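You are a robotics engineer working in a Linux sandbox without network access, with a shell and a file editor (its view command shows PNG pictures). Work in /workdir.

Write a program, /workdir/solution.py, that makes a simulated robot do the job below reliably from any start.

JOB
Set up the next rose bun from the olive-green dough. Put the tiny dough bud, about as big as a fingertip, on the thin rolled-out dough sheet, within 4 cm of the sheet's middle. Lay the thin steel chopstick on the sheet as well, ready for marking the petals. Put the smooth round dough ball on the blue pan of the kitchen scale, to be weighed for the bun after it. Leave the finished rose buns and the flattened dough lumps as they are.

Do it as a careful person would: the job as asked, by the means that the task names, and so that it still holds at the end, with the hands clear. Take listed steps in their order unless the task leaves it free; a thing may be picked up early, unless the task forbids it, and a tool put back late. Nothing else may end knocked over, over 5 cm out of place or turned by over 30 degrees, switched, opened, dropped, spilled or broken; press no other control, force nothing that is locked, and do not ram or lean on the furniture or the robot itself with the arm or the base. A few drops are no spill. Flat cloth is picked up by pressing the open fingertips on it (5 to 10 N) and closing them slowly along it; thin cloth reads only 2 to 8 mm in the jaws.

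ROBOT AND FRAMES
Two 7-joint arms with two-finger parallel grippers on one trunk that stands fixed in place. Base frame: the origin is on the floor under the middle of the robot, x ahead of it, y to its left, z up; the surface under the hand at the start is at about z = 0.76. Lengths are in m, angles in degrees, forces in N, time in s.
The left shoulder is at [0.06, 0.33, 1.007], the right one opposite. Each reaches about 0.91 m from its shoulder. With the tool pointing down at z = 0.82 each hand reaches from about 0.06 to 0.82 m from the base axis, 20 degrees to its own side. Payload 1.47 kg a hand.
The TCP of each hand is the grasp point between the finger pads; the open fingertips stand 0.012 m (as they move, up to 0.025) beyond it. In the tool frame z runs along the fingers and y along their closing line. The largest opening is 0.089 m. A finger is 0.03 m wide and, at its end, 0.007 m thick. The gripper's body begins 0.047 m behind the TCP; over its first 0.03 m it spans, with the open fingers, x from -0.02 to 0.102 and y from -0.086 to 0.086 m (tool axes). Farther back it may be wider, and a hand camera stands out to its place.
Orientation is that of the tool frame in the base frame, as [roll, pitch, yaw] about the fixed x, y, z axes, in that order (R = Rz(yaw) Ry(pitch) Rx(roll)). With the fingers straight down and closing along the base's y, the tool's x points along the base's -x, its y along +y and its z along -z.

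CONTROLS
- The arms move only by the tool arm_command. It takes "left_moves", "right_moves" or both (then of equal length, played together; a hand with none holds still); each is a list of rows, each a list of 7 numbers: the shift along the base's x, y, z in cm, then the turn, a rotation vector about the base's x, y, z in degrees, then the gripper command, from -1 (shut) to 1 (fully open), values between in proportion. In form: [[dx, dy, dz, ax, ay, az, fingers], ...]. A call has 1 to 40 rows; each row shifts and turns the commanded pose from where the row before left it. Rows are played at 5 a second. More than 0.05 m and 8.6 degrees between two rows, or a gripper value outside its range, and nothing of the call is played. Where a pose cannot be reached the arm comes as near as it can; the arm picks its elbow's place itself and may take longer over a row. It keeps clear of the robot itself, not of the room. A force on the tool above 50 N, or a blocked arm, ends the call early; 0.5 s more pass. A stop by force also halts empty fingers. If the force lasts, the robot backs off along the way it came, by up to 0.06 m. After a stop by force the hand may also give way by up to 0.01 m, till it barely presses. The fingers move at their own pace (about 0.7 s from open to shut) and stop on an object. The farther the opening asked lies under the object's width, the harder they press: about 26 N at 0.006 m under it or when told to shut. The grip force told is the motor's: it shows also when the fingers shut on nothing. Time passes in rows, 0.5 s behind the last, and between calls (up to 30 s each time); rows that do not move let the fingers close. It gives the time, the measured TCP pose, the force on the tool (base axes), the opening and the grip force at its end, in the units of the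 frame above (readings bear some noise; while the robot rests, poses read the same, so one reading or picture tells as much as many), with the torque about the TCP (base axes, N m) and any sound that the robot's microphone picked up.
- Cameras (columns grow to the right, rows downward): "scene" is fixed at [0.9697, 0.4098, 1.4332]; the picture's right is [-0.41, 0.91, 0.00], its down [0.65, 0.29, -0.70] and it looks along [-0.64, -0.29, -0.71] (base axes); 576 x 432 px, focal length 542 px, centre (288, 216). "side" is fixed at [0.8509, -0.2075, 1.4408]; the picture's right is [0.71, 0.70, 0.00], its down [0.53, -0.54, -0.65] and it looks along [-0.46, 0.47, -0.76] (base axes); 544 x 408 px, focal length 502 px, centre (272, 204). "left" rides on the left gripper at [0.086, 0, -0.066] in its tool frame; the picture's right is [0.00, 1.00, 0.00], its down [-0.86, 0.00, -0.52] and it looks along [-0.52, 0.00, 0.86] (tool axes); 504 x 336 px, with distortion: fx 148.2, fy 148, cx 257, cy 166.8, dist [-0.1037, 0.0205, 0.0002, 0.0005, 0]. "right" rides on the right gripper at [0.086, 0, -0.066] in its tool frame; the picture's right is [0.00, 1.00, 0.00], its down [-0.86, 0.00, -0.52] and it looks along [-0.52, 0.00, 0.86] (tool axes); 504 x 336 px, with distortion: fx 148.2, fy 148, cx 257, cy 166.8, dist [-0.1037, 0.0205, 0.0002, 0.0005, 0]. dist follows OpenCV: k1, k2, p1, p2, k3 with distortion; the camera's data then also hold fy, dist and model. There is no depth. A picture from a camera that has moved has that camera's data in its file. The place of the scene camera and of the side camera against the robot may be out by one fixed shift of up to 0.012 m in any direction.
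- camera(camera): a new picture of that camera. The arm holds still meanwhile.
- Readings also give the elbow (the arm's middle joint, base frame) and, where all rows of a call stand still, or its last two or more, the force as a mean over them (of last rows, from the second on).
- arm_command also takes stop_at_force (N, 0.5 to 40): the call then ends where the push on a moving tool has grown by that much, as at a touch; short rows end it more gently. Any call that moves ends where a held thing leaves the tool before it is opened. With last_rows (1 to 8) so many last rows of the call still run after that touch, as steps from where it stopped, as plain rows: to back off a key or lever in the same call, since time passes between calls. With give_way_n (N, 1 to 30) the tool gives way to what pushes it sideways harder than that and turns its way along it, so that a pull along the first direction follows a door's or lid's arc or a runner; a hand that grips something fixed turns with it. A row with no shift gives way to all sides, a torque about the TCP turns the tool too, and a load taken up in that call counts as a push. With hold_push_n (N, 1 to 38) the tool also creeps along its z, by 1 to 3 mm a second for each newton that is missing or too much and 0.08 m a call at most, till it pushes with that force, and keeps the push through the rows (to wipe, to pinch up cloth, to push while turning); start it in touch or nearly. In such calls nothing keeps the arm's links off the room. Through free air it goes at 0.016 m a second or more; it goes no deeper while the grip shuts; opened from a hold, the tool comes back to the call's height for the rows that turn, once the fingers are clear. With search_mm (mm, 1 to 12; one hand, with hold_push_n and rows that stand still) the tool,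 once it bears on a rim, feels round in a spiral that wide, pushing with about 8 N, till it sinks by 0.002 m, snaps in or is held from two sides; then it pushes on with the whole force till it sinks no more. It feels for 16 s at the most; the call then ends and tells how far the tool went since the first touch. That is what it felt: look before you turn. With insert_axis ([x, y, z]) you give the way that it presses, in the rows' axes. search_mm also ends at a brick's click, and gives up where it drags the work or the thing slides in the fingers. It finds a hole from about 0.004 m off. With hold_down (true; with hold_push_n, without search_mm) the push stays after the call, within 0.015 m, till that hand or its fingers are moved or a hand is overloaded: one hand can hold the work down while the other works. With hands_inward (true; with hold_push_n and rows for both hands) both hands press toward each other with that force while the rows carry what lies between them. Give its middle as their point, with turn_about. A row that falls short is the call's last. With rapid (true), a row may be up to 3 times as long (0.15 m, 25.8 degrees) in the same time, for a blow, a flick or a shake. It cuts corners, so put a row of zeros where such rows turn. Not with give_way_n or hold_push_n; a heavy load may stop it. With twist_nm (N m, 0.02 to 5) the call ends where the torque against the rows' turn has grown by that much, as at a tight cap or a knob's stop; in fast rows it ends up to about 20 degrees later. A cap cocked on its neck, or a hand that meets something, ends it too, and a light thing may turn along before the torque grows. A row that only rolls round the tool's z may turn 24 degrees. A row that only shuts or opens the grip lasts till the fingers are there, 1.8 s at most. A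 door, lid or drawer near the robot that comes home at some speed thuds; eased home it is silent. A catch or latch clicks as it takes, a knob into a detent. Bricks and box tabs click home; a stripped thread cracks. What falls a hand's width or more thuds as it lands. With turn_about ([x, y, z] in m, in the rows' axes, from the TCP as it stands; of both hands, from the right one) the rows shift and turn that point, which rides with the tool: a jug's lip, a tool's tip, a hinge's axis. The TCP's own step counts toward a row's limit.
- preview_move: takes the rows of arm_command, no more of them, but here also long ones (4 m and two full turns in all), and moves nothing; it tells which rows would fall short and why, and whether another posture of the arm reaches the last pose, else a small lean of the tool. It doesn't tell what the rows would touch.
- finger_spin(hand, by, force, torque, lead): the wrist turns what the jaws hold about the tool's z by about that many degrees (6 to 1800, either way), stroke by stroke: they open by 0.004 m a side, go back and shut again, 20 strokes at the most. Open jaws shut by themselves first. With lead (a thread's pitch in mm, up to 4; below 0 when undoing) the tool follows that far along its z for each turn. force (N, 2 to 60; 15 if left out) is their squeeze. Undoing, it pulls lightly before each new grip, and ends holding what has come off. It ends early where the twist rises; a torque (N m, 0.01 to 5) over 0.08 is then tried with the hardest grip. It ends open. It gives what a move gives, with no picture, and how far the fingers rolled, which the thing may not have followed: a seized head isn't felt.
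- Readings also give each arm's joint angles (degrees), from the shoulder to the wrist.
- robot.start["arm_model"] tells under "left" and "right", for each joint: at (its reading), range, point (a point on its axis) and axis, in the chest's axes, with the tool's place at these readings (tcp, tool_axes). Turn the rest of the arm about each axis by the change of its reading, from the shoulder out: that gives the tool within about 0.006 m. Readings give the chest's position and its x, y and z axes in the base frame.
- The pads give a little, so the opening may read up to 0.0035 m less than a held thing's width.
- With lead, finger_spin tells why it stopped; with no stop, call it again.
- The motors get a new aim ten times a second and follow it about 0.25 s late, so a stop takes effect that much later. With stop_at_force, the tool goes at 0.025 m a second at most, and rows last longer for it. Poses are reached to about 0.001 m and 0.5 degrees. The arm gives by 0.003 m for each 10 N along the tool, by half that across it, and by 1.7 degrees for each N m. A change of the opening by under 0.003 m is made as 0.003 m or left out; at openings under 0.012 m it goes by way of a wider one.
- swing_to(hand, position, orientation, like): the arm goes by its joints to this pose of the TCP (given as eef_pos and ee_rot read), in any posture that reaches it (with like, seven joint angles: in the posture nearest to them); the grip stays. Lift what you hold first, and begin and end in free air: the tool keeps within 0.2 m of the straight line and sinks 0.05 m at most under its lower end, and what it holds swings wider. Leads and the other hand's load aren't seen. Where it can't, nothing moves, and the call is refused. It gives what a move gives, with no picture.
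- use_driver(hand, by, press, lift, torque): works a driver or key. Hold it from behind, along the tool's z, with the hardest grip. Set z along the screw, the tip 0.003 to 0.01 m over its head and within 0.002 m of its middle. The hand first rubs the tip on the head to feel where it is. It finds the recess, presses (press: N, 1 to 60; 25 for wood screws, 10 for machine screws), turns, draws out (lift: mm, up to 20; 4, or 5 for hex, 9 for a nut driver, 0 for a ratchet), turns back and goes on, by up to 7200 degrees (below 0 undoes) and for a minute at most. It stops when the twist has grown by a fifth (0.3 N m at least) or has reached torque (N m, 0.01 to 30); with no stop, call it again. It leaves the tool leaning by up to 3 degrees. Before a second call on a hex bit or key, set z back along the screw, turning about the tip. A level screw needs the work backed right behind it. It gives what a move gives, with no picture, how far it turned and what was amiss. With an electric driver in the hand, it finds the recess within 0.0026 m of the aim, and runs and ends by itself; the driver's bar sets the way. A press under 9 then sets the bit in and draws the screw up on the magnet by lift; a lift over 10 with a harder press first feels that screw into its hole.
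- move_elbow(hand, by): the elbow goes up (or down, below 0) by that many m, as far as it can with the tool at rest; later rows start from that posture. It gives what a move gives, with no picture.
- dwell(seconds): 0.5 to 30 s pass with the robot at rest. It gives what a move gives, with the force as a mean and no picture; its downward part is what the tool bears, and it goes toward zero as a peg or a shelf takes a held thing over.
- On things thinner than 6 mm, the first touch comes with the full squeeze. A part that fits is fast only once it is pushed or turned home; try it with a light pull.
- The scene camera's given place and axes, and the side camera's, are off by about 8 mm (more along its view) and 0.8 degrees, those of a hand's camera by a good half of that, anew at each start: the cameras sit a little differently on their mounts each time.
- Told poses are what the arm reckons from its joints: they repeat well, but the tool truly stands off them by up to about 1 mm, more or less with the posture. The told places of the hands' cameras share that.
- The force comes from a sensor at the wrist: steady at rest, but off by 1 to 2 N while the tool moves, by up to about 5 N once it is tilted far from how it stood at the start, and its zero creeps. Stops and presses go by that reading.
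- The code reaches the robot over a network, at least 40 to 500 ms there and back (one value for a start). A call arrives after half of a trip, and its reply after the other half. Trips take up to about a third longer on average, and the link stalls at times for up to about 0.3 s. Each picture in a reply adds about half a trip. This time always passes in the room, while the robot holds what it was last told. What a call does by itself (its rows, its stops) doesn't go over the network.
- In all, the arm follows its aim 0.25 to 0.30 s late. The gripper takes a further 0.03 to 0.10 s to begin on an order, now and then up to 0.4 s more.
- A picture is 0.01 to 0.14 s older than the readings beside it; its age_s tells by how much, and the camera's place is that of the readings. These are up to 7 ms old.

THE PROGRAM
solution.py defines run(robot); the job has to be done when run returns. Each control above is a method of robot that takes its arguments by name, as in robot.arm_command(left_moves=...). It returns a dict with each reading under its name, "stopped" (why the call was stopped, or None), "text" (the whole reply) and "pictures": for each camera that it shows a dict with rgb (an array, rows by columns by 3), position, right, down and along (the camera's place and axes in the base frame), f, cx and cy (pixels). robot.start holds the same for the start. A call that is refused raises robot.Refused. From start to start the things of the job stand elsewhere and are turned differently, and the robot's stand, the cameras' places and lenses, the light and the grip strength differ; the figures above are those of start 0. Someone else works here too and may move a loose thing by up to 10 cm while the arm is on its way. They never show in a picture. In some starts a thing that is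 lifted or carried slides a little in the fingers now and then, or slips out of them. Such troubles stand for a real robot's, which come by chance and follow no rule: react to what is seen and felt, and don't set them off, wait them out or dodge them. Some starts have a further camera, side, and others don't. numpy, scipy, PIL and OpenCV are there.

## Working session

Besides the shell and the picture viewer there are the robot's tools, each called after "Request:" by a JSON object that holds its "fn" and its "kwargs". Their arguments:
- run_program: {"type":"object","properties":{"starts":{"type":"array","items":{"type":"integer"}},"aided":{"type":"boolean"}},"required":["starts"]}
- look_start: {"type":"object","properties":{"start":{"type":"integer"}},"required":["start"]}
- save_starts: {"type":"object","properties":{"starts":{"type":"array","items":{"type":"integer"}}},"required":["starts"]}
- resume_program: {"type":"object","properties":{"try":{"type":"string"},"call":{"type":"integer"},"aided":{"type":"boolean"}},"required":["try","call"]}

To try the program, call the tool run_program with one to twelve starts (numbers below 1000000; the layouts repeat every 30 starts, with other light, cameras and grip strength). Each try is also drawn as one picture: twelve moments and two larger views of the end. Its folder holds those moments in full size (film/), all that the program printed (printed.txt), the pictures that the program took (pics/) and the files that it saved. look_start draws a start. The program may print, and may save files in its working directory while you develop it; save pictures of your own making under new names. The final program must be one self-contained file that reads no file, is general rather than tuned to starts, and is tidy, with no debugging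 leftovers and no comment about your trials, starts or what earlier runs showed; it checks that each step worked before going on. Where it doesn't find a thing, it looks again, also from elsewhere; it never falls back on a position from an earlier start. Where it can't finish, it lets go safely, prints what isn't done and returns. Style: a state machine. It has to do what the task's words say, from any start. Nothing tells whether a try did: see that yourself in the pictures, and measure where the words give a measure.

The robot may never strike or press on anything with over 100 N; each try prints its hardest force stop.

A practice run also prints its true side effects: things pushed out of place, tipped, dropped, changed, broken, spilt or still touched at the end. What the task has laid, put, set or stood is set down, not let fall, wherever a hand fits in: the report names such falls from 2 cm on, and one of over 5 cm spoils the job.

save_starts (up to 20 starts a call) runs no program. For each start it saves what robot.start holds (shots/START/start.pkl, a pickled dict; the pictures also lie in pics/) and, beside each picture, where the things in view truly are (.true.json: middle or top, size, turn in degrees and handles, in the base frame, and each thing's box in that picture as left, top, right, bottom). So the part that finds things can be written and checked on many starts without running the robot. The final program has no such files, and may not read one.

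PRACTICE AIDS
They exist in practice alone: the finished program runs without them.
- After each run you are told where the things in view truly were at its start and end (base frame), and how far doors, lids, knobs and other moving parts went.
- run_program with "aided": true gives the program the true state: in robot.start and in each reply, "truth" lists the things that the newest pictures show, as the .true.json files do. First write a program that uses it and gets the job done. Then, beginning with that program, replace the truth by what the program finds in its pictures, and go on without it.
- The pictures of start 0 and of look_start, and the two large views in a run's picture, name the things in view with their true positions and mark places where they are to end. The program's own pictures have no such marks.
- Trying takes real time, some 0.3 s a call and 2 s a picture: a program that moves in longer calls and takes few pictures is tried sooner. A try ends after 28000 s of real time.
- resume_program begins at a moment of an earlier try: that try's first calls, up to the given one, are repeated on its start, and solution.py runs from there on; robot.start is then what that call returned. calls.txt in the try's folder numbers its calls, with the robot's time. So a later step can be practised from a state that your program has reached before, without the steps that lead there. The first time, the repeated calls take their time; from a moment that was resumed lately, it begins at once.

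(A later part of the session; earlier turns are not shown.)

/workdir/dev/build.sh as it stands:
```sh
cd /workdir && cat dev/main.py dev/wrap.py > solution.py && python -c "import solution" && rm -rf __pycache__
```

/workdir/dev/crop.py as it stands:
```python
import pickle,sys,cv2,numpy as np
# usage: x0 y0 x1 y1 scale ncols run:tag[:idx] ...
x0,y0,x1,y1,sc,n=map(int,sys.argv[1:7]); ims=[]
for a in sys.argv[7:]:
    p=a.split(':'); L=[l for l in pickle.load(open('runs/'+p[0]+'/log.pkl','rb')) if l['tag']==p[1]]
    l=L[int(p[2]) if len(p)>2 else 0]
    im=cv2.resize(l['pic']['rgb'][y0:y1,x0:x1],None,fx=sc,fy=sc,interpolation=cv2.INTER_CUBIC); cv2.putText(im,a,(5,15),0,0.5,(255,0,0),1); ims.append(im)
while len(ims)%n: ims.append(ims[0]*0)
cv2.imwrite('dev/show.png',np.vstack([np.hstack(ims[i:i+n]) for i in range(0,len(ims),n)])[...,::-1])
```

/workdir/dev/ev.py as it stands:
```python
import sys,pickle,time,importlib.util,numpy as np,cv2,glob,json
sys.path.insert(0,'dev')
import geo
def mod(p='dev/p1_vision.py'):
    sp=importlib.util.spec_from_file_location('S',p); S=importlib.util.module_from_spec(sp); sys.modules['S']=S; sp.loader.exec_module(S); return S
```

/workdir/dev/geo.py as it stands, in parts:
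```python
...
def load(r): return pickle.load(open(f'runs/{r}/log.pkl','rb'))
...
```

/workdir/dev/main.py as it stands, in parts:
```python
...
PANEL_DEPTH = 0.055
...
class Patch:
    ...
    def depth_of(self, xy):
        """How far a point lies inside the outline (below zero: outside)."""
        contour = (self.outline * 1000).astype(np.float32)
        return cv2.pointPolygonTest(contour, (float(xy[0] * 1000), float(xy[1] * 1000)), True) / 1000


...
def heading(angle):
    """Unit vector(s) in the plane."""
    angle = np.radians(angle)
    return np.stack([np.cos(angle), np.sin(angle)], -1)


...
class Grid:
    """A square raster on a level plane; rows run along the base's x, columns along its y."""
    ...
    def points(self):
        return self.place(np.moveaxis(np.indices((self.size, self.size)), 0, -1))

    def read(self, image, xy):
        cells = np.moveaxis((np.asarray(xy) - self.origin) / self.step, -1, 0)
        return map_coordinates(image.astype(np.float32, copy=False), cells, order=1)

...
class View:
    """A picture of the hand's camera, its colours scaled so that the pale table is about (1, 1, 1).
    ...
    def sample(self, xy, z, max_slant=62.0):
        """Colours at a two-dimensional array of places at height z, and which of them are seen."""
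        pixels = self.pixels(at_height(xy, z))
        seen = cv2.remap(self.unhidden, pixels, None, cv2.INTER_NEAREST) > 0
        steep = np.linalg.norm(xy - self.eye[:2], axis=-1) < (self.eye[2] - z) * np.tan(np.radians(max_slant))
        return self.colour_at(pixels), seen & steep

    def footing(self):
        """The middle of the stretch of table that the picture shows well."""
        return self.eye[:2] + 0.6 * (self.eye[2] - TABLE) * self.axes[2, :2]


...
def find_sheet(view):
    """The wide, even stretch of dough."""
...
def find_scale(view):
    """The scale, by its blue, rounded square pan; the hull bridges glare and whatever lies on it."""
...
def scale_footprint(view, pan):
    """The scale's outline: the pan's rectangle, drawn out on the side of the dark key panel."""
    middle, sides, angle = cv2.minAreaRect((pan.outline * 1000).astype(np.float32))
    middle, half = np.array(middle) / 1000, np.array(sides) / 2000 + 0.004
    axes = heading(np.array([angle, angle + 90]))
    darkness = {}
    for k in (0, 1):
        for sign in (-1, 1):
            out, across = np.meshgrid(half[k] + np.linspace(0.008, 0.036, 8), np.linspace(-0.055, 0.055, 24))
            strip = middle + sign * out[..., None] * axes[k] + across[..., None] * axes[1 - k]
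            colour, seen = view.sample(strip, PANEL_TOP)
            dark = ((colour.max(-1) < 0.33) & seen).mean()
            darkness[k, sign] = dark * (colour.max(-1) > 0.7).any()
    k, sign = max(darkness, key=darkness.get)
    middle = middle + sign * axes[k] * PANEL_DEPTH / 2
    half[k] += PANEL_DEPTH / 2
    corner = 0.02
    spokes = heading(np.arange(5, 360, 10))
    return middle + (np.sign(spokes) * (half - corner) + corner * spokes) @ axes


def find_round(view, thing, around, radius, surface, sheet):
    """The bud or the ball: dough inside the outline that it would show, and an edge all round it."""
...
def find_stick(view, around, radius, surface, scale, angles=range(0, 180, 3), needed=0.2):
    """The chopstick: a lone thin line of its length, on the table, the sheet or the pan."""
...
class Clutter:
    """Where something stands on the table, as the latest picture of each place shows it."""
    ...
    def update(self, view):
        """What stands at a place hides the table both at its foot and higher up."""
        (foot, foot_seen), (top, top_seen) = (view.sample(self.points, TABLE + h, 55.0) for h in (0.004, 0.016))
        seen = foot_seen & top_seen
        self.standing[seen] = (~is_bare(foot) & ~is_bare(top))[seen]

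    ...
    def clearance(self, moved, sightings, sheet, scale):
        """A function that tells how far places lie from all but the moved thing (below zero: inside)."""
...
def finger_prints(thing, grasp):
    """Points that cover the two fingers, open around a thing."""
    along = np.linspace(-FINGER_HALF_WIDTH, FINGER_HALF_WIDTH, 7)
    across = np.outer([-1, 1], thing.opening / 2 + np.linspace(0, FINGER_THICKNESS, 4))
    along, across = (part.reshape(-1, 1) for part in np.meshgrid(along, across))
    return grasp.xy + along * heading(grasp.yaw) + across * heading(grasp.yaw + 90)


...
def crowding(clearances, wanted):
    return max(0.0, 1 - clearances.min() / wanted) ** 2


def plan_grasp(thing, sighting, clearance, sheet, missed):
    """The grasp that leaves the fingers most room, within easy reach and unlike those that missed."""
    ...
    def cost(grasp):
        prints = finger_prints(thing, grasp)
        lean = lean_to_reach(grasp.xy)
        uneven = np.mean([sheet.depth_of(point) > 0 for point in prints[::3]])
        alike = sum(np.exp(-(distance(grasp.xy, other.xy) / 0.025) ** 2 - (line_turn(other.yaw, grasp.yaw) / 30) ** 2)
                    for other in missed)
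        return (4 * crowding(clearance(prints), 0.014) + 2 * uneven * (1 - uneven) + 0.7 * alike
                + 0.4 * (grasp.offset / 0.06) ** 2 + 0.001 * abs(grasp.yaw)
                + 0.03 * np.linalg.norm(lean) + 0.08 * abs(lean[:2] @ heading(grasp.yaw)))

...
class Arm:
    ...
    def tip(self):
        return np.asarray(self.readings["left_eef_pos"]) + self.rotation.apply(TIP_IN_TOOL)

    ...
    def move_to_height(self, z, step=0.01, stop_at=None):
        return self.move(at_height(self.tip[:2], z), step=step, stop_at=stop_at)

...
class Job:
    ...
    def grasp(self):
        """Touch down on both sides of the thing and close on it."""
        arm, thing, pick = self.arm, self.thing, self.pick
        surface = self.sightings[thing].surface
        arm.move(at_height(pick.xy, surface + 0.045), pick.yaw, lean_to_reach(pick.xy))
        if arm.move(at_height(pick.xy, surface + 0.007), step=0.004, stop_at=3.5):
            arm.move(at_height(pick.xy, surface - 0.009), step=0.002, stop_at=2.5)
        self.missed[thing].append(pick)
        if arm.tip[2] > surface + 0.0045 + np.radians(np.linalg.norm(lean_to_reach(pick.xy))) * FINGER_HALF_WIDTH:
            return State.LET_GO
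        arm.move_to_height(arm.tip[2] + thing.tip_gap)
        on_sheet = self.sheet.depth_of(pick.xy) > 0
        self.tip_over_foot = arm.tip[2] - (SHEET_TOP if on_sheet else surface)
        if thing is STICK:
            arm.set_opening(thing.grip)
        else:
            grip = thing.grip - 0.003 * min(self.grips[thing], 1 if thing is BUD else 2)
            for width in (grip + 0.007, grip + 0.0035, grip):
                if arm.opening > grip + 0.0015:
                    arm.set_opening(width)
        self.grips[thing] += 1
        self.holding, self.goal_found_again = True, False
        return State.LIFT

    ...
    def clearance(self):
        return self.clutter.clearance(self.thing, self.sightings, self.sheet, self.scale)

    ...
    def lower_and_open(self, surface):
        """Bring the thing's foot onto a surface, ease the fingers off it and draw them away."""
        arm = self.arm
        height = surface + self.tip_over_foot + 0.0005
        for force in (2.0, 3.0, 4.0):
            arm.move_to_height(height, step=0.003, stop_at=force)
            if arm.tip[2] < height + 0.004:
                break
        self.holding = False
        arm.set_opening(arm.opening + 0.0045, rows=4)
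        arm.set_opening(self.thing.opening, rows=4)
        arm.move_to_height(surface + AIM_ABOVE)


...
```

```bash
cd /workdir && cat > dev/tr.py <<'E'
import sys,re
L=open(sys.argv[1]+'/trace.txt').read().split('\n')
a,b=int(sys.argv[2]),int(sys.argv[3])
for i,l in enumerate(L[a:b],a):
    l=re.sub(r'\[-?1[78][09]\.\d, -?0\.\d, (-?[\d.]+)\]',r'y\1',l); l=re.sub(r'\| t ([\d.]+)',r'|\1',l)
    l=re.sub(r'rows (\d+) \[.*?\] w',r'r\1 w',l)
    l=l.replace('stopped in row','STOP').replace('(left hand): the force on the tool changed by as much as was asked; the c','force').replace(', ',' ')
    print(i,l[:170].replace('    ',' '))
E
python dev/tr.py runs/007_start12 0 175
```

```text
0 PREPARE 
1  r11 w0.0887 |2.9 [0.4177 0.315 1.0394] y-180.0 F [-0.2 -0.3 -0.1] w 0.0887 g 0.0 j7 -144  
2  swing |7.1 [0.45 0.2001 0.9997] y0.1 F [-0.2 0.0 0.0] w 0.0887 g 0.0 j7 19  
3  r3 w0.0887 |8.6 [0.45 0.1999 0.9999] y0.0 F [-0.2 0.0 0.0] w 0.0887 g 0.0 j7 19  
4  pic 0_PREPARE_
5    find_sheet -> [0.5309 0.1821]
6    find_scale -> [0.5484 -0.0341]
7 CALIBRATE 
8  r9 w0.0887 |11.9 [0.6115 0.1824 0.8756] y-0.1 F [-0.2 0.0 0.1] w 0.0887 g 0.0 j7 13  
9  pic 1_CALIBRATE_
10    measure_camera_shift -> [0.0004 0.0026 0.0036]
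11 SURVEY 
12  r7 w0.0887 |14.8 [0.5091 0.0938 0.9202] y-0.1 F [-0.2 -0.1 0.3] w 0.0887 g 0.0 j7 28  
13  pic 2_SURVEY_
14    find_sheet -> [0.527 0.1807]
15    find_scale -> [0.5438 -0.0336]
16    find_round dough bud -> xy [0.4378 0.0804] z0.760 s0.86 a0.0
17    find_round dough bud -> None
18    find_stick -> None
19    find_stick -> None
20    find_round dough ball -> xy [0.6383 0.0997] z0.760 s0.88 a0.0
21    find_round dough ball -> None
22 FIND dough bud
23  r2 w0.0280 |18.8 [0.5092 0.0939 0.9202] y-0.1 F [-0.2 0.0 0.3] w 0.0275 g 0.0 j7 28  
24  r7 w0.0280 |21.0 [0.3926 0.0801 0.8748] y-0.1 F [-0.1 0.0 0.2] w 0.0275 g 0.1 j7 36  
25  pic 3_FIND_bud
26    find_round dough bud -> xy [0.4382 0.0802] z0.760 s0.86 a0.0
27    find_round dough bud -> None
28    plan_grasp dough bud -> xy [0.4382 0.0802] yaw0.0 off0.000
29 AIM dough bud
30  r4 w0.0280 |23.1 [0.4388 0.0808 0.8757] y0.3 F [0.0 -0.3 0.3] w 0.0275 g 0.0 j7 34  
31  r4 w0.0280 |24.8 [0.437 0.08 0.8396] y-0.2 F [0.0 0.0 0.4] w 0.0275 g 0.1 j7 34  
32  pic 4_AIM_bud
33    find_round dough bud -> xy [0.438 0.08] z0.760 s0.88 a0.0
34 GRASP dough bud
35  r3 w0.0280 |26.7 [0.4382 0.0803 0.8302] y-0.2 F [-0.1 -0.3 0.2] w 0.0275 g 0.2 j7 34  
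36  r12 w0.0280 |29.9 [0.4387 0.0801 0.7921] y-0.2 F [-0.1 -0.1 0.4] w 0.0275 g 0.1 j7 34  
37  r11 w0.0280 |31.9 [0.4375 0.0801 0.7851] y-0.2 F [-0.1 -0.1 0.4] w 0.0275 g 0.1 j7 34 STOP 6 forceommanded p 
38  r3 w0.0280 |33.4 [0.4378 0.0801 0.7865] y-0.2 F [0.1 -0.2 0.1] w 0.0275 g 0.0 j7 34  
39  r2 w0.0188 |34.8 [0.4379 0.0801 0.7865] y0.3 F [0.0 0.0 0.1] w 0.0188 g 0.1 j7 34  
40  r2 w0.0153 |36.0 [0.4378 0.0801 0.7865] y0.3 F [-0.1 -0.1 0.1] w 0.0157 g 0.1 j7 34  
41  r2 w0.0118 |37.5 [0.4379 0.0801 0.7865] y0.3 F [-0.1 -0.1 0.1] w 0.0107 g 0.4 j7 34  
42 LIFT dough bud
43    TRUTH dough bud [0.44 0.08 0.766] -> [0.441 0.08 0.781] None
44  r4 w0.0118 |39.1 [0.4376 0.0799 0.8016] y0.3 F [0.0 -0.1 0.0] w 0.0107 g 0.0 j7 34  
45  pic 5_LIFT_bud
46    dough_in_jaws dough bud -> True
47 CARRY dough bud
48    plan_release dough bud -> xy [0.517 0.1807] yaw0.0 off0.000
49    way_is_free dough bud -> True
50    TRUTH dough bud [0.441 0.08 0.781] -> [0.52 0.181 0.781] None
51  r9 w0.0118 |46.1 [0.5171 0.181 0.8017] y-0.1 F [-0.2 -0.4 -0.1] w 0.0107 g 0.2 j7 17  
52  pic 6_CARRY_bud
53    dough_in_jaws dough bud -> True
54    stands_over dough bud -> True
55 SET_DOWN dough bud
56    TRUTH dough bud [0.52 0.181 0.781] -> [0.52 0.181 0.768] None
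57  r7 w0.0118 |48.8 [0.5174 0.181 0.7892] y-0.1 F [0.0 -0.4 0.1] w 0.0107 g 0.2 j7 17  
58  r4 w0.0152 |50.4 [0.5173 0.181 0.7892] y-0.1 F [0.1 -0.4 0.1] w 0.0148 g 0.1 j7 17  
59    TRUTH dough bud [0.519 0.182 0.768] -> [0.518 0.188 0.768] None
60  r4 w0.0280 |52.2 [0.5173 0.181 0.7892] y-0.1 F [0.0 -0.4 0.2] w 0.0275 g 0.1 j7 17  
61    TRUTH dough bud [0.518 0.188 0.768] -> [0.512 0.192 0.769] None
62  r8 w0.0280 |54.7 [0.5173 0.1808 0.8423] y-0.1 F [0.0 -0.3 0.0] w 0.0275 g 0.1 j7 18  
63 SURVEY dough bud
64  r4 w0.0280 |56.3 [0.5172 0.1807 0.8743] y-0.1 F [0.1 -0.3 0.1] w 0.0275 g 0.1 j7 18  
65  r6 w0.0280 |58.3 [0.5051 0.0941 0.92] y-0.1 F [0.2 -0.4 0.1] w 0.0275 g 0.0 j7 28  
66  pic 7_SURVEY_bud
67    find_sheet -> [0.5272 0.181]
68    find_scale -> [0.544 -0.0329]
69    find_round dough bud -> xy [0.5115 0.1922] z0.760 s0.76 a0.0
70    find_round dough bud -> None
71    find_stick -> None
72    find_stick -> None
73    find_round dough ball -> xy [0.6383 0.0999] z0.760 s0.88 a0.0
74    find_round dough ball -> None
75 FIND chopstick
76  r2 w0.0150 |61.9 [0.5049 0.094 0.92] y-0.1 F [0.3 -0.4 0.0] w 0.0148 g 0.0 j7 28  
77  r3 w0.0150 |63.4 [0.5064 0.0937 0.9198] y-0.1 F [0.0 -0.2 0.0] w 0.0148 g 0.1 j7 28  
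78  pic 8_FIND_chopstick
79    find_stick -> None
80    find_stick -> None
81  r7 w0.0150 |67.5 [0.6349 0.034 0.92] y-0.1 F [-0.2 -0.2 0.0] w 0.0148 g 0.1 j7 28  
82  pic 9_FIND_chopstick
83    find_stick -> xy [0.7 0.0172] z0.760 s0.60 a83.1
84    find_stick -> None
85  r4 w0.0150 |71.2 [0.6553 0.017 0.8749] y0.4 F [-0.1 -0.4 0.3] w 0.0148 g 0.0 j7 29  
86  pic 10_FIND_chopstick
87    find_stick -> xy [0.7001 0.0159] z0.760 s0.62 a83.3
88    find_stick -> None
89    plan_grasp chopstick -> xy [0.7036 0.0457] yaw83.3 off-0.030
90 AIM chopstick
91  r14 w0.0150 |76.1 [0.7024 0.0459 0.875] [177.5 0.8 82.9] F [0.0 -0.1 0.1] w 0.0148 g 0.1 j7 103  
92  r4 w0.0150 |77.8 [0.702 0.0467 0.8399] [176.9 0.8 83.4] F [-0.1 -0.2 0.3] w 0.0148 g 0.1 j7 103  
93  pic 11_AIM_chopstick
94    find_stick -> xy [0.6999 0.0159] z0.760 s0.50 a82.9
95 GRASP chopstick
96  r3 w0.0150 |79.7 [0.7028 0.0463 0.83] [177.4 0.8 82.9] F [-0.1 -0.1 0.1] w 0.0148 g 0.2 j7 102  
97  r12 w0.0150 |82.9 [0.7027 0.0462 0.7923] [177.4 0.8 82.9] F [-0.3 -0.5 0.2] w 0.0148 g 0.1 j7 102  
98  r11 w0.0150 |84.9 [0.7029 0.0462 0.786] [177.4 0.8 82.9] F [-0.3 -0.3 1.0] w 0.0148 g 0.9 j7 102 STOP 6 forceommanded p 
99  r3 w0.0150 |86.4 [0.703 0.0461 0.786] [177.4 0.8 82.9] F [0.0 -0.5 2.4] w 0.0148 g 0.2 j7 102  
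100  r2 w0.0000 |87.8 [0.7027 0.0463 0.7855] [177.4 0.7 83.0] F [-0.5 -0.3 1.7] w 0.0055 g 24.8 j7 102  
101 LIFT chopstick
102    TRUTH steel chopstick [0.7 0.017 0.763] -> [0.7 0.017 0.778] -97.0
103  r4 w0.0000 |89.5 [0.7024 0.0465 0.8005] [177.4 0.8 82.9] F [0.3 -0.3 -0.2] w 0.0055 g 24.7 j7 102  
104  pic 12_LIFT_chopstick
105 CARRY chopstick
106    plan_release chopstick -> xy [0.5493 0.2009] yaw52.9 off-0.030
107    way_is_free chopstick -> False
108    TRUTH steel chopstick [0.7 0.017 0.778] -> [0.7 0.017 0.808] -97.0
109  r5 w0.0000 |91.9 [0.7029 0.0466 0.8303] [177.4 0.8 82.9] F [-0.2 -0.1 -0.1] w 0.0055 g 25.0 j7 102  
110    TRUTH steel chopstick [0.7 0.017 0.808] -> [0.531 0.177 0.808] -127.0
111  r13 w0.0000 |101.8 [0.5486 0.201 0.8301] [177.3 0.9 53.0] F [0.1 -0.2 -0.1] w 0.0055 g 25.6 j7 62  
112  pic 13_CARRY_chopstick
113    stands_over chopstick -> True
114 SET_DOWN chopstick
115    TRUTH steel chopstick [0.531 0.177 0.808] -> [0.532 0.177 0.766] -127.0
116  r16 w0.0000 |106.3 [0.5488 0.201 0.7879] [177.3 0.9 53.0] F [0.1 -0.3 0.4] w 0.0055 g 24.9 j7 61  
117  r4 w0.0100 |108.1 [0.5488 0.201 0.7881] [177.3 0.9 53.1] F [0.1 -0.4 0.9] w 0.0099 g 0.0 j7 61  
118  r4 w0.0150 |109.9 [0.5488 0.201 0.7884] [177.3 0.9 53.0] F [0.3 -0.4 0.9] w 0.0148 g 0.0 j7 61  
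119  r8 w0.0150 |112.4 [0.5483 0.2013 0.8412] [177.3 0.9 53.0] F [0.0 -0.2 0.2] w 0.0148 g 0.1 j7 63  
120 SURVEY chopstick
121  r4 w0.0150 |114.0 [0.5486 0.201 0.8756] [177.3 0.9 53.1] F [0.2 -0.2 0.1] w 0.0148 g 0.0 j7 64  
122  r10 w0.0150 |116.8 [0.5054 0.0936 0.9198] y-0.3 F [0.2 0.0 0.0] w 0.0148 g 0.2 j7 28  
123  pic 14_SURVEY_chopstick
124    find_sheet -> [0.5258 0.1818]
125    find_scale -> [0.5439 -0.0324]
126    find_round dough bud -> xy [0.5104 0.1933] z0.760 s0.76 a0.0
127    find_round dough bud -> None
128    find_stick -> xy [0.5293 0.1806] z0.760 s0.60 a56.7
129    find_stick -> None
130    find_round dough ball -> xy [0.6384 0.1004] z0.760 s0.88 a0.0
131    find_round dough ball -> None
132 FIND dough ball
133  r2 w0.0580 |120.5 [0.5054 0.0936 0.9197] y-0.2 F [0.2 0.0 0.0] w 0.0583 g 0.1 j7 28  
134  r6 w0.0580 |122.5 [0.5932 0.1012 0.8745] y-0.2 F [-0.1 -0.4 0.0] w 0.0583 g 0.0 j7 22  
135  pic 15_FIND_ball
136    find_round dough ball -> xy [0.6385 0.1001] z0.760 s0.89 a0.0
137    find_round dough ball -> None
138    plan_grasp dough ball -> xy [0.6385 0.1001] yaw0.0 off0.000
139 AIM dough ball
140  r4 w0.0580 |124.7 [0.6381 0.0994 0.8748] y0.2 F [0.2 -0.4 0.1] w 0.0583 g 0.1 j7 21  
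141  r4 w0.0580 |126.4 [0.6387 0.1003 0.8402] y0.2 F [0.1 -0.4 0.0] w 0.0583 g 0.1 j7 21  
142  pic 16_AIM_ball
143    find_round dough ball -> xy [0.6381 0.0999] z0.760 s0.90 a0.0
144 GRASP dough ball
145  r3 w0.0580 |128.2 [0.638 0.0995 0.8299] y-0.3 F [0.1 -0.4 0.1] w 0.0583 g 0.1 j7 21  
146  r12 w0.0580 |131.4 [0.6382 0.0995 0.792] y-0.3 F [0.2 -0.4 0.4] w 0.0583 g 0.0 j7 21  
147  r11 w0.0580 |133.9 [0.6385 0.0994 0.7816] y-0.3 F [-0.1 -0.3 0.6] w 0.0583 g 0.2 j7 21 STOP 8 forceommanded p 
148  r3 w0.0580 |135.3 [0.6382 0.0994 0.7874] y-0.3 F [0.2 -0.5 -0.1] w 0.0583 g 0.0 j7 21  
149  r2 w0.0460 |136.8 [0.6383 0.0994 0.7874] y-0.3 F [0.2 -0.5 0.0] w 0.0464 g 0.1 j7 21  
150  r2 w0.0425 |138.0 [0.6382 0.0994 0.7874] y-0.3 F [0.2 -0.5 0.0] w 0.0423 g 0.4 j7 21  
151  r2 w0.0390 |139.2 [0.6383 0.0994 0.7875] y-0.3 F [0.1 -0.4 0.1] w 0.038 g 0.9 j7 21  
152 LIFT dough ball
153    TRUTH dough ball [0.64 0.1 0.774] -> [0.64 0.1 0.788] None
154  r4 w0.0390 |140.8 [0.6382 0.0995 0.8022] y-0.3 F [-0.1 -0.5 -0.6] w 0.0377 g 0.2 j7 21  
155  pic 17_LIFT_ball
156    dough_in_jaws dough ball -> True
157 CARRY dough ball
158    plan_release dough ball -> xy [0.5439 -0.0324] yaw0.0 off0.000
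159    way_is_free dough ball -> False
160    TRUTH dough ball [0.64 0.1 0.787] -> [0.64 0.1 0.816] None
161  r5 w0.0390 |143.1 [0.6383 0.0996 0.8312] y-0.3 F [0.3 -0.2 -0.3] w 0.0377 g 0.3 j7 21  
162    TRUTH dough ball [0.64 0.1 0.816] -> [0.546 -0.033 0.816] None
163  r11 w0.0390 |150.8 [0.5441 -0.0331 0.8317] y0.2 F [0.4 -0.3 -0.5] w 0.0377 g 0.2 j7 38  
164  pic 18_CARRY_ball
165    dough_in_jaws dough ball -> True
166    stands_over dough ball -> True
167 SET_DOWN dough ball
168    TRUTH dough ball [0.546 -0.033 0.816] -> [0.546 -0.033 0.809] None
169  r5 w0.0390 |153.1 [0.5442 -0.033 0.823] y0.2 F [-0.1 -0.4 0.4] w 0.0377 g 0.1 j7 38  
170  r4 w0.0422 |154.7 [0.5442 -0.033 0.8229] y0.2 F [0.0 -0.3 0.1] w 0.0429 g 0.2 j7 38  
171  r4 w0.0580 |156.5 [0.5442 -0.033 0.8229] y0.2 F [0.1 -0.3 0.1] w 0.0577 g 0.0 j7 38  
172  r8 w0.0580 |159.1 [0.5438 -0.0325 0.8753] y0.2 F [0.4 -0.5 0.0] w 0.0577 g 0.1 j7 38  
173 SURVEY dough ball
174  r7 w0.0580 |161.3 [0.5048 0.0946 0.9195] y0.1 F [0.4 -0.3 0.3] w 0.0577 g 0.1 j7 28  
```

View /workdir/runs/007_start12/film.png

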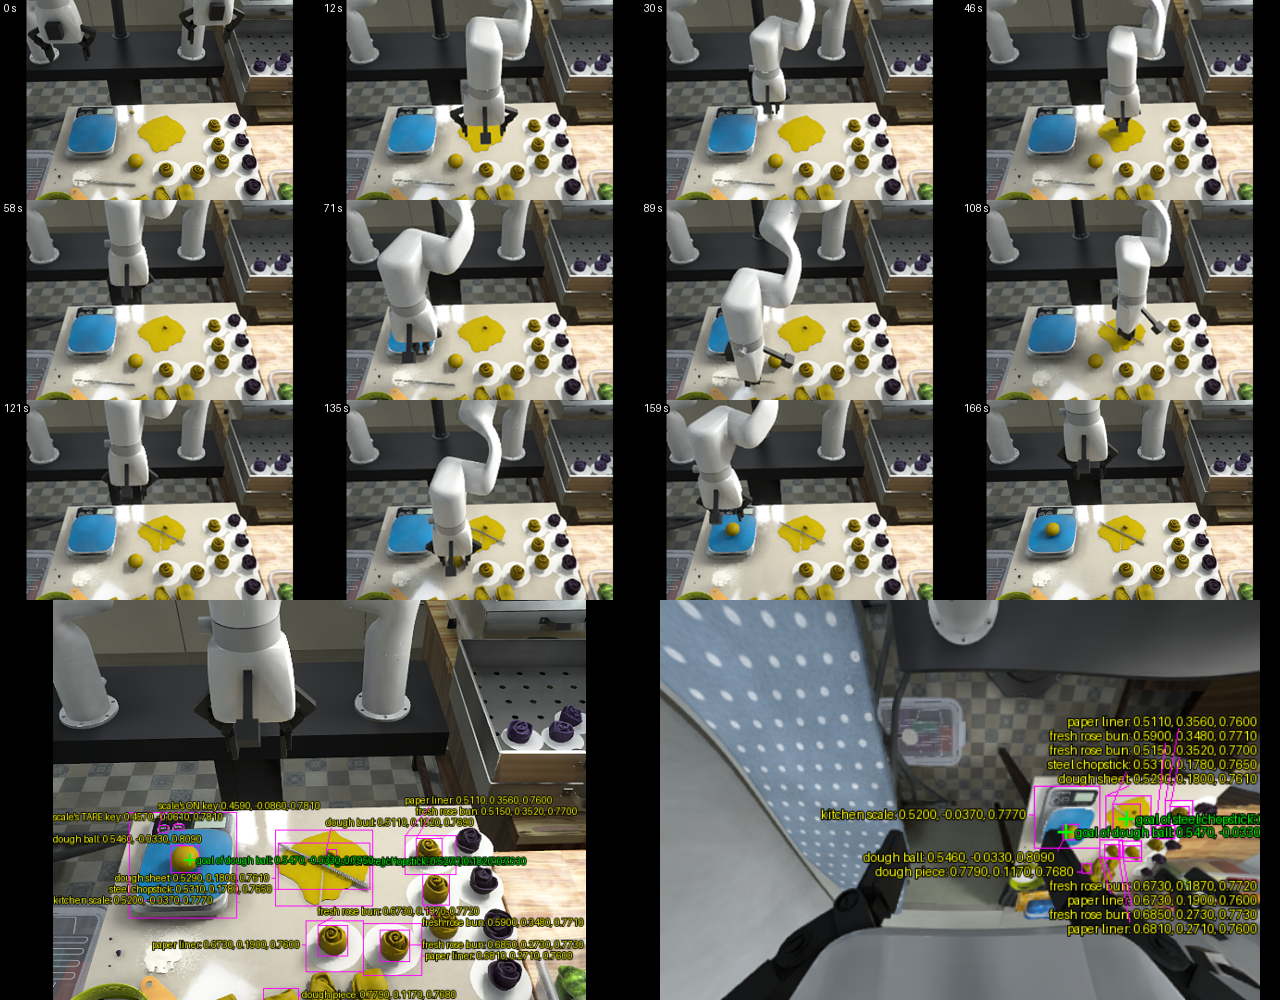

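```bash
cd /workdir && python dev/crop.py 130 50 300 200 4 2 007_start12:7_SURVEY_bud 007_start12:14_SURVEY_chopstick; grep -n -A6 "SET_DOWN chop" runs/007_start20/trace.txt | cut -c1-200;  grep -n -B3 -A8 "GRASP chop" runs/007_start20/trace.txt | cut -c1-200; grep plan_ runs/007_start20/trace.txt; tail -1 runs/007_start20/trace.txt
```

```text
105:SET_DOWN chopstick
106-      TRUTH steel chopstick [0.487, 0.183, 0.807] -> [0.488, 0.183, 0.767] 90.0
107-    rows 16 [0.0, 0.0, -4.1, 0.0, 0.0, 0.0] w0.0000 | t 100.5 [0.4875, 0.1304, 0.7891] [-180.0, 0.0, -90.2] F [0.1, 0.2, 0.2] w 0.0055 g 27.2 j7 -59  
108-    rows 4 [0.0, 0.0, 0.0, 0.0, 0.0, 0.0] w0.0100 | t 102.4 [0.4875, 0.1304, 0.7892] [-180.0, 0.0, -90.2] F [0.0, 0.3, 0.4] w 0.0099 g 0.1 j7 -59  
109-    rows 4 [0.0, 0.0, 0.0, 0.0, 0.0, 0.0] w0.0150 | t 104.1 [0.4875, 0.1304, 0.7892] [-180.0, 0.0, -90.2] F [0.1, 0.2, 0.4] w 0.0148 g 0.0 j7 -59  
110-    rows 8 [0.0, 0.0, 5.3, 0.0, 0.0, 0.0] w0.0150 | t 106.4 [0.4873, 0.1296, 0.8414] [-180.0, 0.0, -90.2] F [0.2, 0.2, 0.0] w 0.0148 g 0.0 j7 -61  
111-SURVEY chopstick
83-    rows 4 [-0.1, -0.0, -3.6, -0.1, -0.0, -0.2] w0.0150 | t 73.4 [0.5923, -0.0623, 0.8402] [-179.8, -0.1, -88.6] F [-0.2, 0.2, 0.2] w 0.0148 g 0.0 j7 -46  
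84-    pic 9_AIM_chopstick
85-      find_stick -> xy [0.5945, -0.0074] z0.760 s0.56 a89.9
86:GRASP chopstick
87-    rows 3 [0.2, -0.0, -1.0, 0.1, 0.2, -1.5] w0.0150 | t 74.9 [0.5944, -0.0623, 0.8301] [179.9, 0.0, -90.2] F [-0.1, 0.1, 0.1] w 0.0148 g 0.1 j7 -47  
88-    rows 12 [0.0, -0.0, -3.8, 0.0, 0.0, 0.0] w0.0150 | t 78.0 [0.5942, -0.062, 0.7917] [179.9, 0.0, -90.2] F [0.0, 0.2, 0.2] w 0.0148 g 0.0 j7 -47  
89-    rows 10 [0.0, -0.0, -1.6, 0.0, 0.0, 0.0] w0.0150 | t 79.8 [0.5941, -0.063, 0.7855] [179.9, 0.0, -90.2] F [-0.2, 0.1, 0.8] w 0.0148 g 0.0 j7 -47 stopped in row 5 (left hand): the force on the to
90-    rows 3 [0.0, 0.0, -0.1, 0.0, 0.0, 0.0] w0.0150 | t 81.1 [0.5941, -0.063, 0.7854] [-180.0, 0.0, -90.2] F [-0.2, 0.3, 2.5] w 0.0148 g 0.1 j7 -47  
91-    rows 2 [0.0, 0.0, 0.0, 0.0, 0.0, 0.0] w0.0000 | t 82.7 [0.5942, -0.063, 0.7851] [-180.0, 0.0, -90.2] F [-0.1, 0.5, 2.3] w 0.0055 g 26.6 j7 -47  
92-LIFT chopstick
93-      TRUTH steel chopstick [0.594, -0.01, 0.763] -> [0.594, -0.01, 0.777] 90.0
94-    rows 4 [0.0, 0.0, 1.5, 0.0, 0.0, 0.0] w0.0000 | t 84.2 [0.5941, -0.0634, 0.7996] [-180.0, 0.0, -90.2] F [-0.1, 0.2, 0.2] w 0.0055 g 26.5 j7 -47  
      plan_grasp dough bud -> xy [0.3876, 0.0795] yaw-90.0 off0.000
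      plan_release dough bud -> xy [0.4662, 0.1811] yaw-90.0 off0.000
      plan_grasp chopstick -> xy [0.5924, -0.0624] yaw-88.8 off-0.050
      plan_release chopstick -> xy [0.4883, 0.131] yaw-90.1 off-0.050
      plan_grasp dough ball -> xy [0.5879, 0.0994] yaw0.0 off0.000
      plan_release dough ball -> xy [0.491, -0.0337] yaw0.0 off0.000
STATES PR CA SU FIND AI GR LI CA SE SU FIND AI GR LI CA SE SU FIND AI GR LI CA SE SU WI
```

View /workdir/dev/show.png

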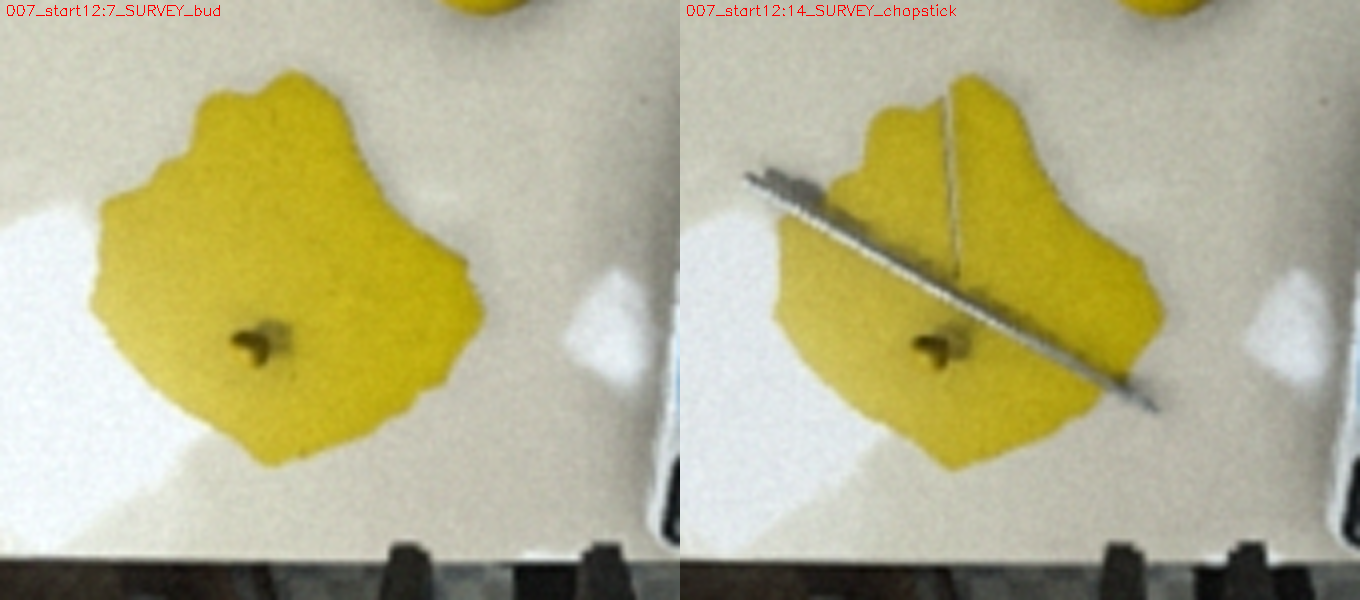

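```bash
cd /workdir && cat > dev/clut.py <<'E'
import sys; sys.path.insert(0,'dev')
from ev import *
S=mod('dev/main.py'); ims=[]
for a in sys.argv[1:]:
    r,upto,name=a.split(':'); L=geo.load(r); C=S.Clutter(); sheet=scale=None; sight={}
    th=dict(bud=S.BUD,stick=S.STICK,ball=S.BALL)[name]
    for l in L[:int(upto)+1]:
        if not any(k in l['tag'] for k in('PREP','SURV','FIND')) or l['holding']: continue
        v=S.View(l['pic'],l['shift'],l['state']['left_opening']); C.update(v)
        if 'FIND' not in l['tag']: sheet=S.find_sheet(v) or sheet; scale=S.find_scale(v) or scale
        for t in S.THINGS:
            s=S.find_stick(v,v.footing(),0.24,S.TABLE,scale) if t is S.STICK else S.find_round(v,t,v.footing(),0.24,S.TABLE,sheet)
            if s and (t is th or 'SURV' in l['tag']): sight[t]=s
    f=C.clearance(th,sight,sheet,scale); g=S.plan_grasp(th,sight[th],f,sheet,[]); print(a,g,f(S.finger_prints(th,g)).min())
    G=S.Grid(sight[th].xy,0.2,0.0008); P=G.points(); col,seen=v.sample(P,S.TABLE+0.003); im=np.clip(col*180*(0.4+0.6*seen[...,None]),0,255).astype(np.uint8); F=f(P)
    im[abs(F)<0.0009]=(255,0,0); im[F<0]=im[F<0]*0.7+np.array([70,0,0])
    for p in S.finger_prints(th,g): cv2.circle(im,tuple(int(x) for x in ((p-G.origin)/G.step)[::-1]),2,(0,0,255),-1)
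    ims.append(im)
cv2.imwrite('dev/show.png',np.hstack(ims)[...,::-1])
E
python dev/clut.py 007_start20:3:bud 007_start12:3:bud 007_start20:8:stick
```

```text
007_start20:3:bud Grasp(xy=array([0.38763686, 0.07945472]), yaw=np.float64(-90.0), offset=0.0) 0.013136856
007_start12:3:bud Grasp(xy=array([0.43820584, 0.08025599]), yaw=np.float64(0.0), offset=0.0) 0.011755994
007_start20:8:stick Grasp(xy=array([0.59001991, 0.04849745]), yaw=np.float64(-88.75933660757796), offset=np.float64(0.05999999999999994)) 0.0026209229
```

View /workdir/dev/show.png

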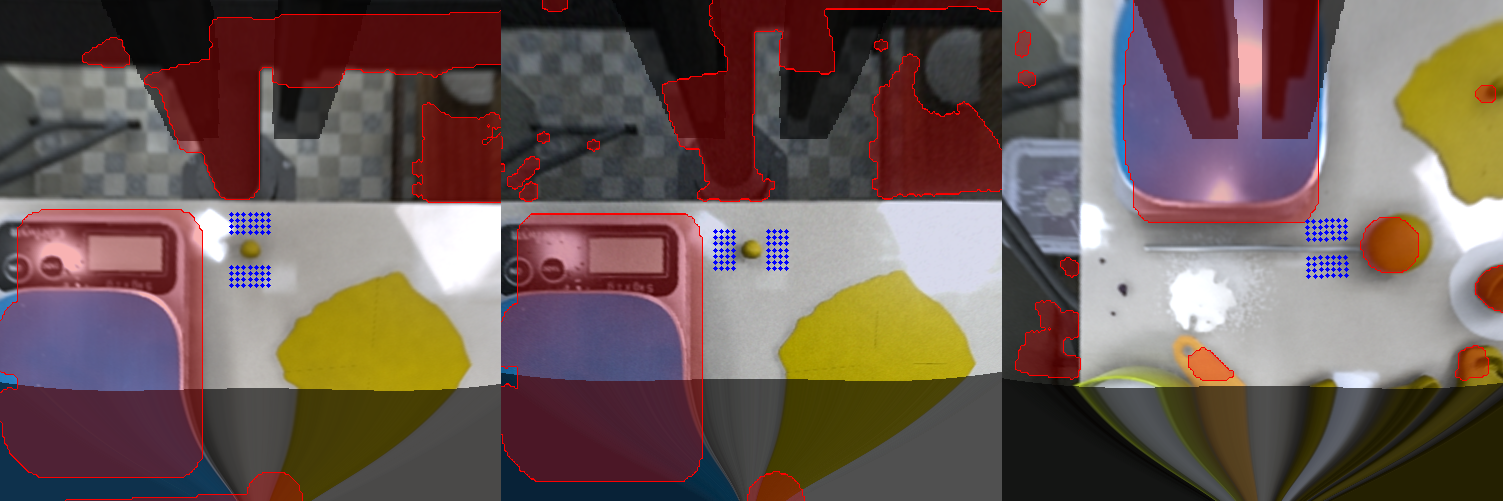

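```bash
cd /workdir && python - <<'E'
s=open('dev/main.py').read()
def rep(a,b,n=1):
    global s
    assert s.count(a)>=1,a
    s=s.replace(a,b)
rep('''    middle = middle + sign * axes[k] * PANEL_DEPTH / 2
    half[k] += PANEL_DEPTH / 2
    corner = 0.02
    spokes = heading(np.arange(5, 360, 10))
    return middle + (np.sign(spokes) * (half - corner) + corner * spokes) @ axes
''','''    corner, spokes = 0.02, heading(np.arange(0, 360, 15))
    panel_corners = [middle + sign * (half[k] + PANEL_DEPTH - corner) * axes[k] + side * (half[1 - k] - corner) * axes[1 - k]
                     for side in (-1, 1)]
    points = [point + 0.006 * spokes for point in pan.outline] + [point + corner * spokes for point in panel_corners]
    return cv2.convexHull(np.vstack(points).astype(np.float32))[:, 0].astype(float)
''')
rep('''"""The scale's outline: the pan's rectangle, drawn out on the side of the dark key panel."""''','''"""The scale's outline: that of the pan, drawn out on the side of the dark key panel."""''')
rep('''        arm.move_to_height(arm.tip[2] + thing.tip_gap)
        on_sheet = self.sheet.depth_of(pick.xy) > 0
''','''        on_sheet = self.sheet.depth_of(pick.xy) > 0
        arm.move_to_height(arm.tip[2] + (max(thing.tip_gap, 0.001) if on_sheet else thing.tip_gap))
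''')
rep('''        """Bring the thing's foot onto a surface, ease the fingers off it and draw them away."""
        arm = self.arm
        height = surface + self.tip_over_foot + 0.0005
        for force in (2.0, 3.0, 4.0):
            arm.move_to_height(height, step=0.003, stop_at=force)
            if arm.tip[2] < height + 0.004:
                break
''','''        """Bring the thing's foot down to a surface, ease the fingers off it and draw them away.

        The fingertips stay just clear of the surface: opening on the sheet would tear it.
        """
        arm = self.arm
        height = surface + self.tip_over_foot + max(0.0005, 0.002 - self.thing.tip_gap)
        for force in (2.0, 3.0, 4.0):
            untouched = arm.move_to_height(height, step=0.003, stop_at=force)
            if arm.tip[2] < height + 0.004:
                break
        if not untouched:
            arm.move_to_height(arm.tip[2] + 0.002)
''')
rep("4 * crowding(clearance(prints), 0.014)","4 * crowding(clearance(prints), 0.012)")
open('dev/main.py','w').write(s)
E
sh dev/build.sh; python dev/clut.py 007_start20:3:bud 007_start20:8:stick
cat > dev/res.py <<'E'
import sys,glob,pickle,numpy as np,re
for d in sorted(glob.glob('runs/%s_*'%sys.argv[1]),key=lambda d:int(d.split('start')[1])):
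    t=open(d+'/trace.txt').read(); L=pickle.load(open(d+'/log.pkl','rb')); T=L[-1]['truth']; out=''
    if T:
        c=lambda n:np.array(T[n]['centre']); sh=c('dough sheet'); s0=np.array([l for l in L if 'dough sheet' in l['truth']][0]['truth']['dough sheet']['corners'])
        out='bud %.0f stick %.0f z%.3f ball %.0f z%.3f sheetmove %.0f'%(np.linalg.norm((c('dough bud')-sh)[:2])*1e3,np.linalg.norm((c('steel chopstick')-sh)[:2])*1e3,c('steel chopstick')[2],np.linalg.norm(c('dough ball')[:2]-T["scale's pan"]['top'][:2])*1e3,c('dough ball')[2],abs(s0-T['dough sheet']['corners']).max()*1e3)
    st=t.split('STATES ')[1].strip().replace('FIND AI GR LI CA SE SU','ok').replace('PR CA SU ','')
    print(d[5:],out,'|',st,'| pics',len(L),open(d+'/printed.txt').read().strip()[:200])
E
```

```text
007_start20:3:bud Grasp(xy=array([0.38763686, 0.07945472]), yaw=np.float64(0.0), offset=0.0) 0.010954724
007_start20:8:stick Grasp(xy=array([0.59001991, 0.04849745]), yaw=np.float64(-88.75933660757796), offset=np.float64(0.05999999999999994)) 0.009460578
```

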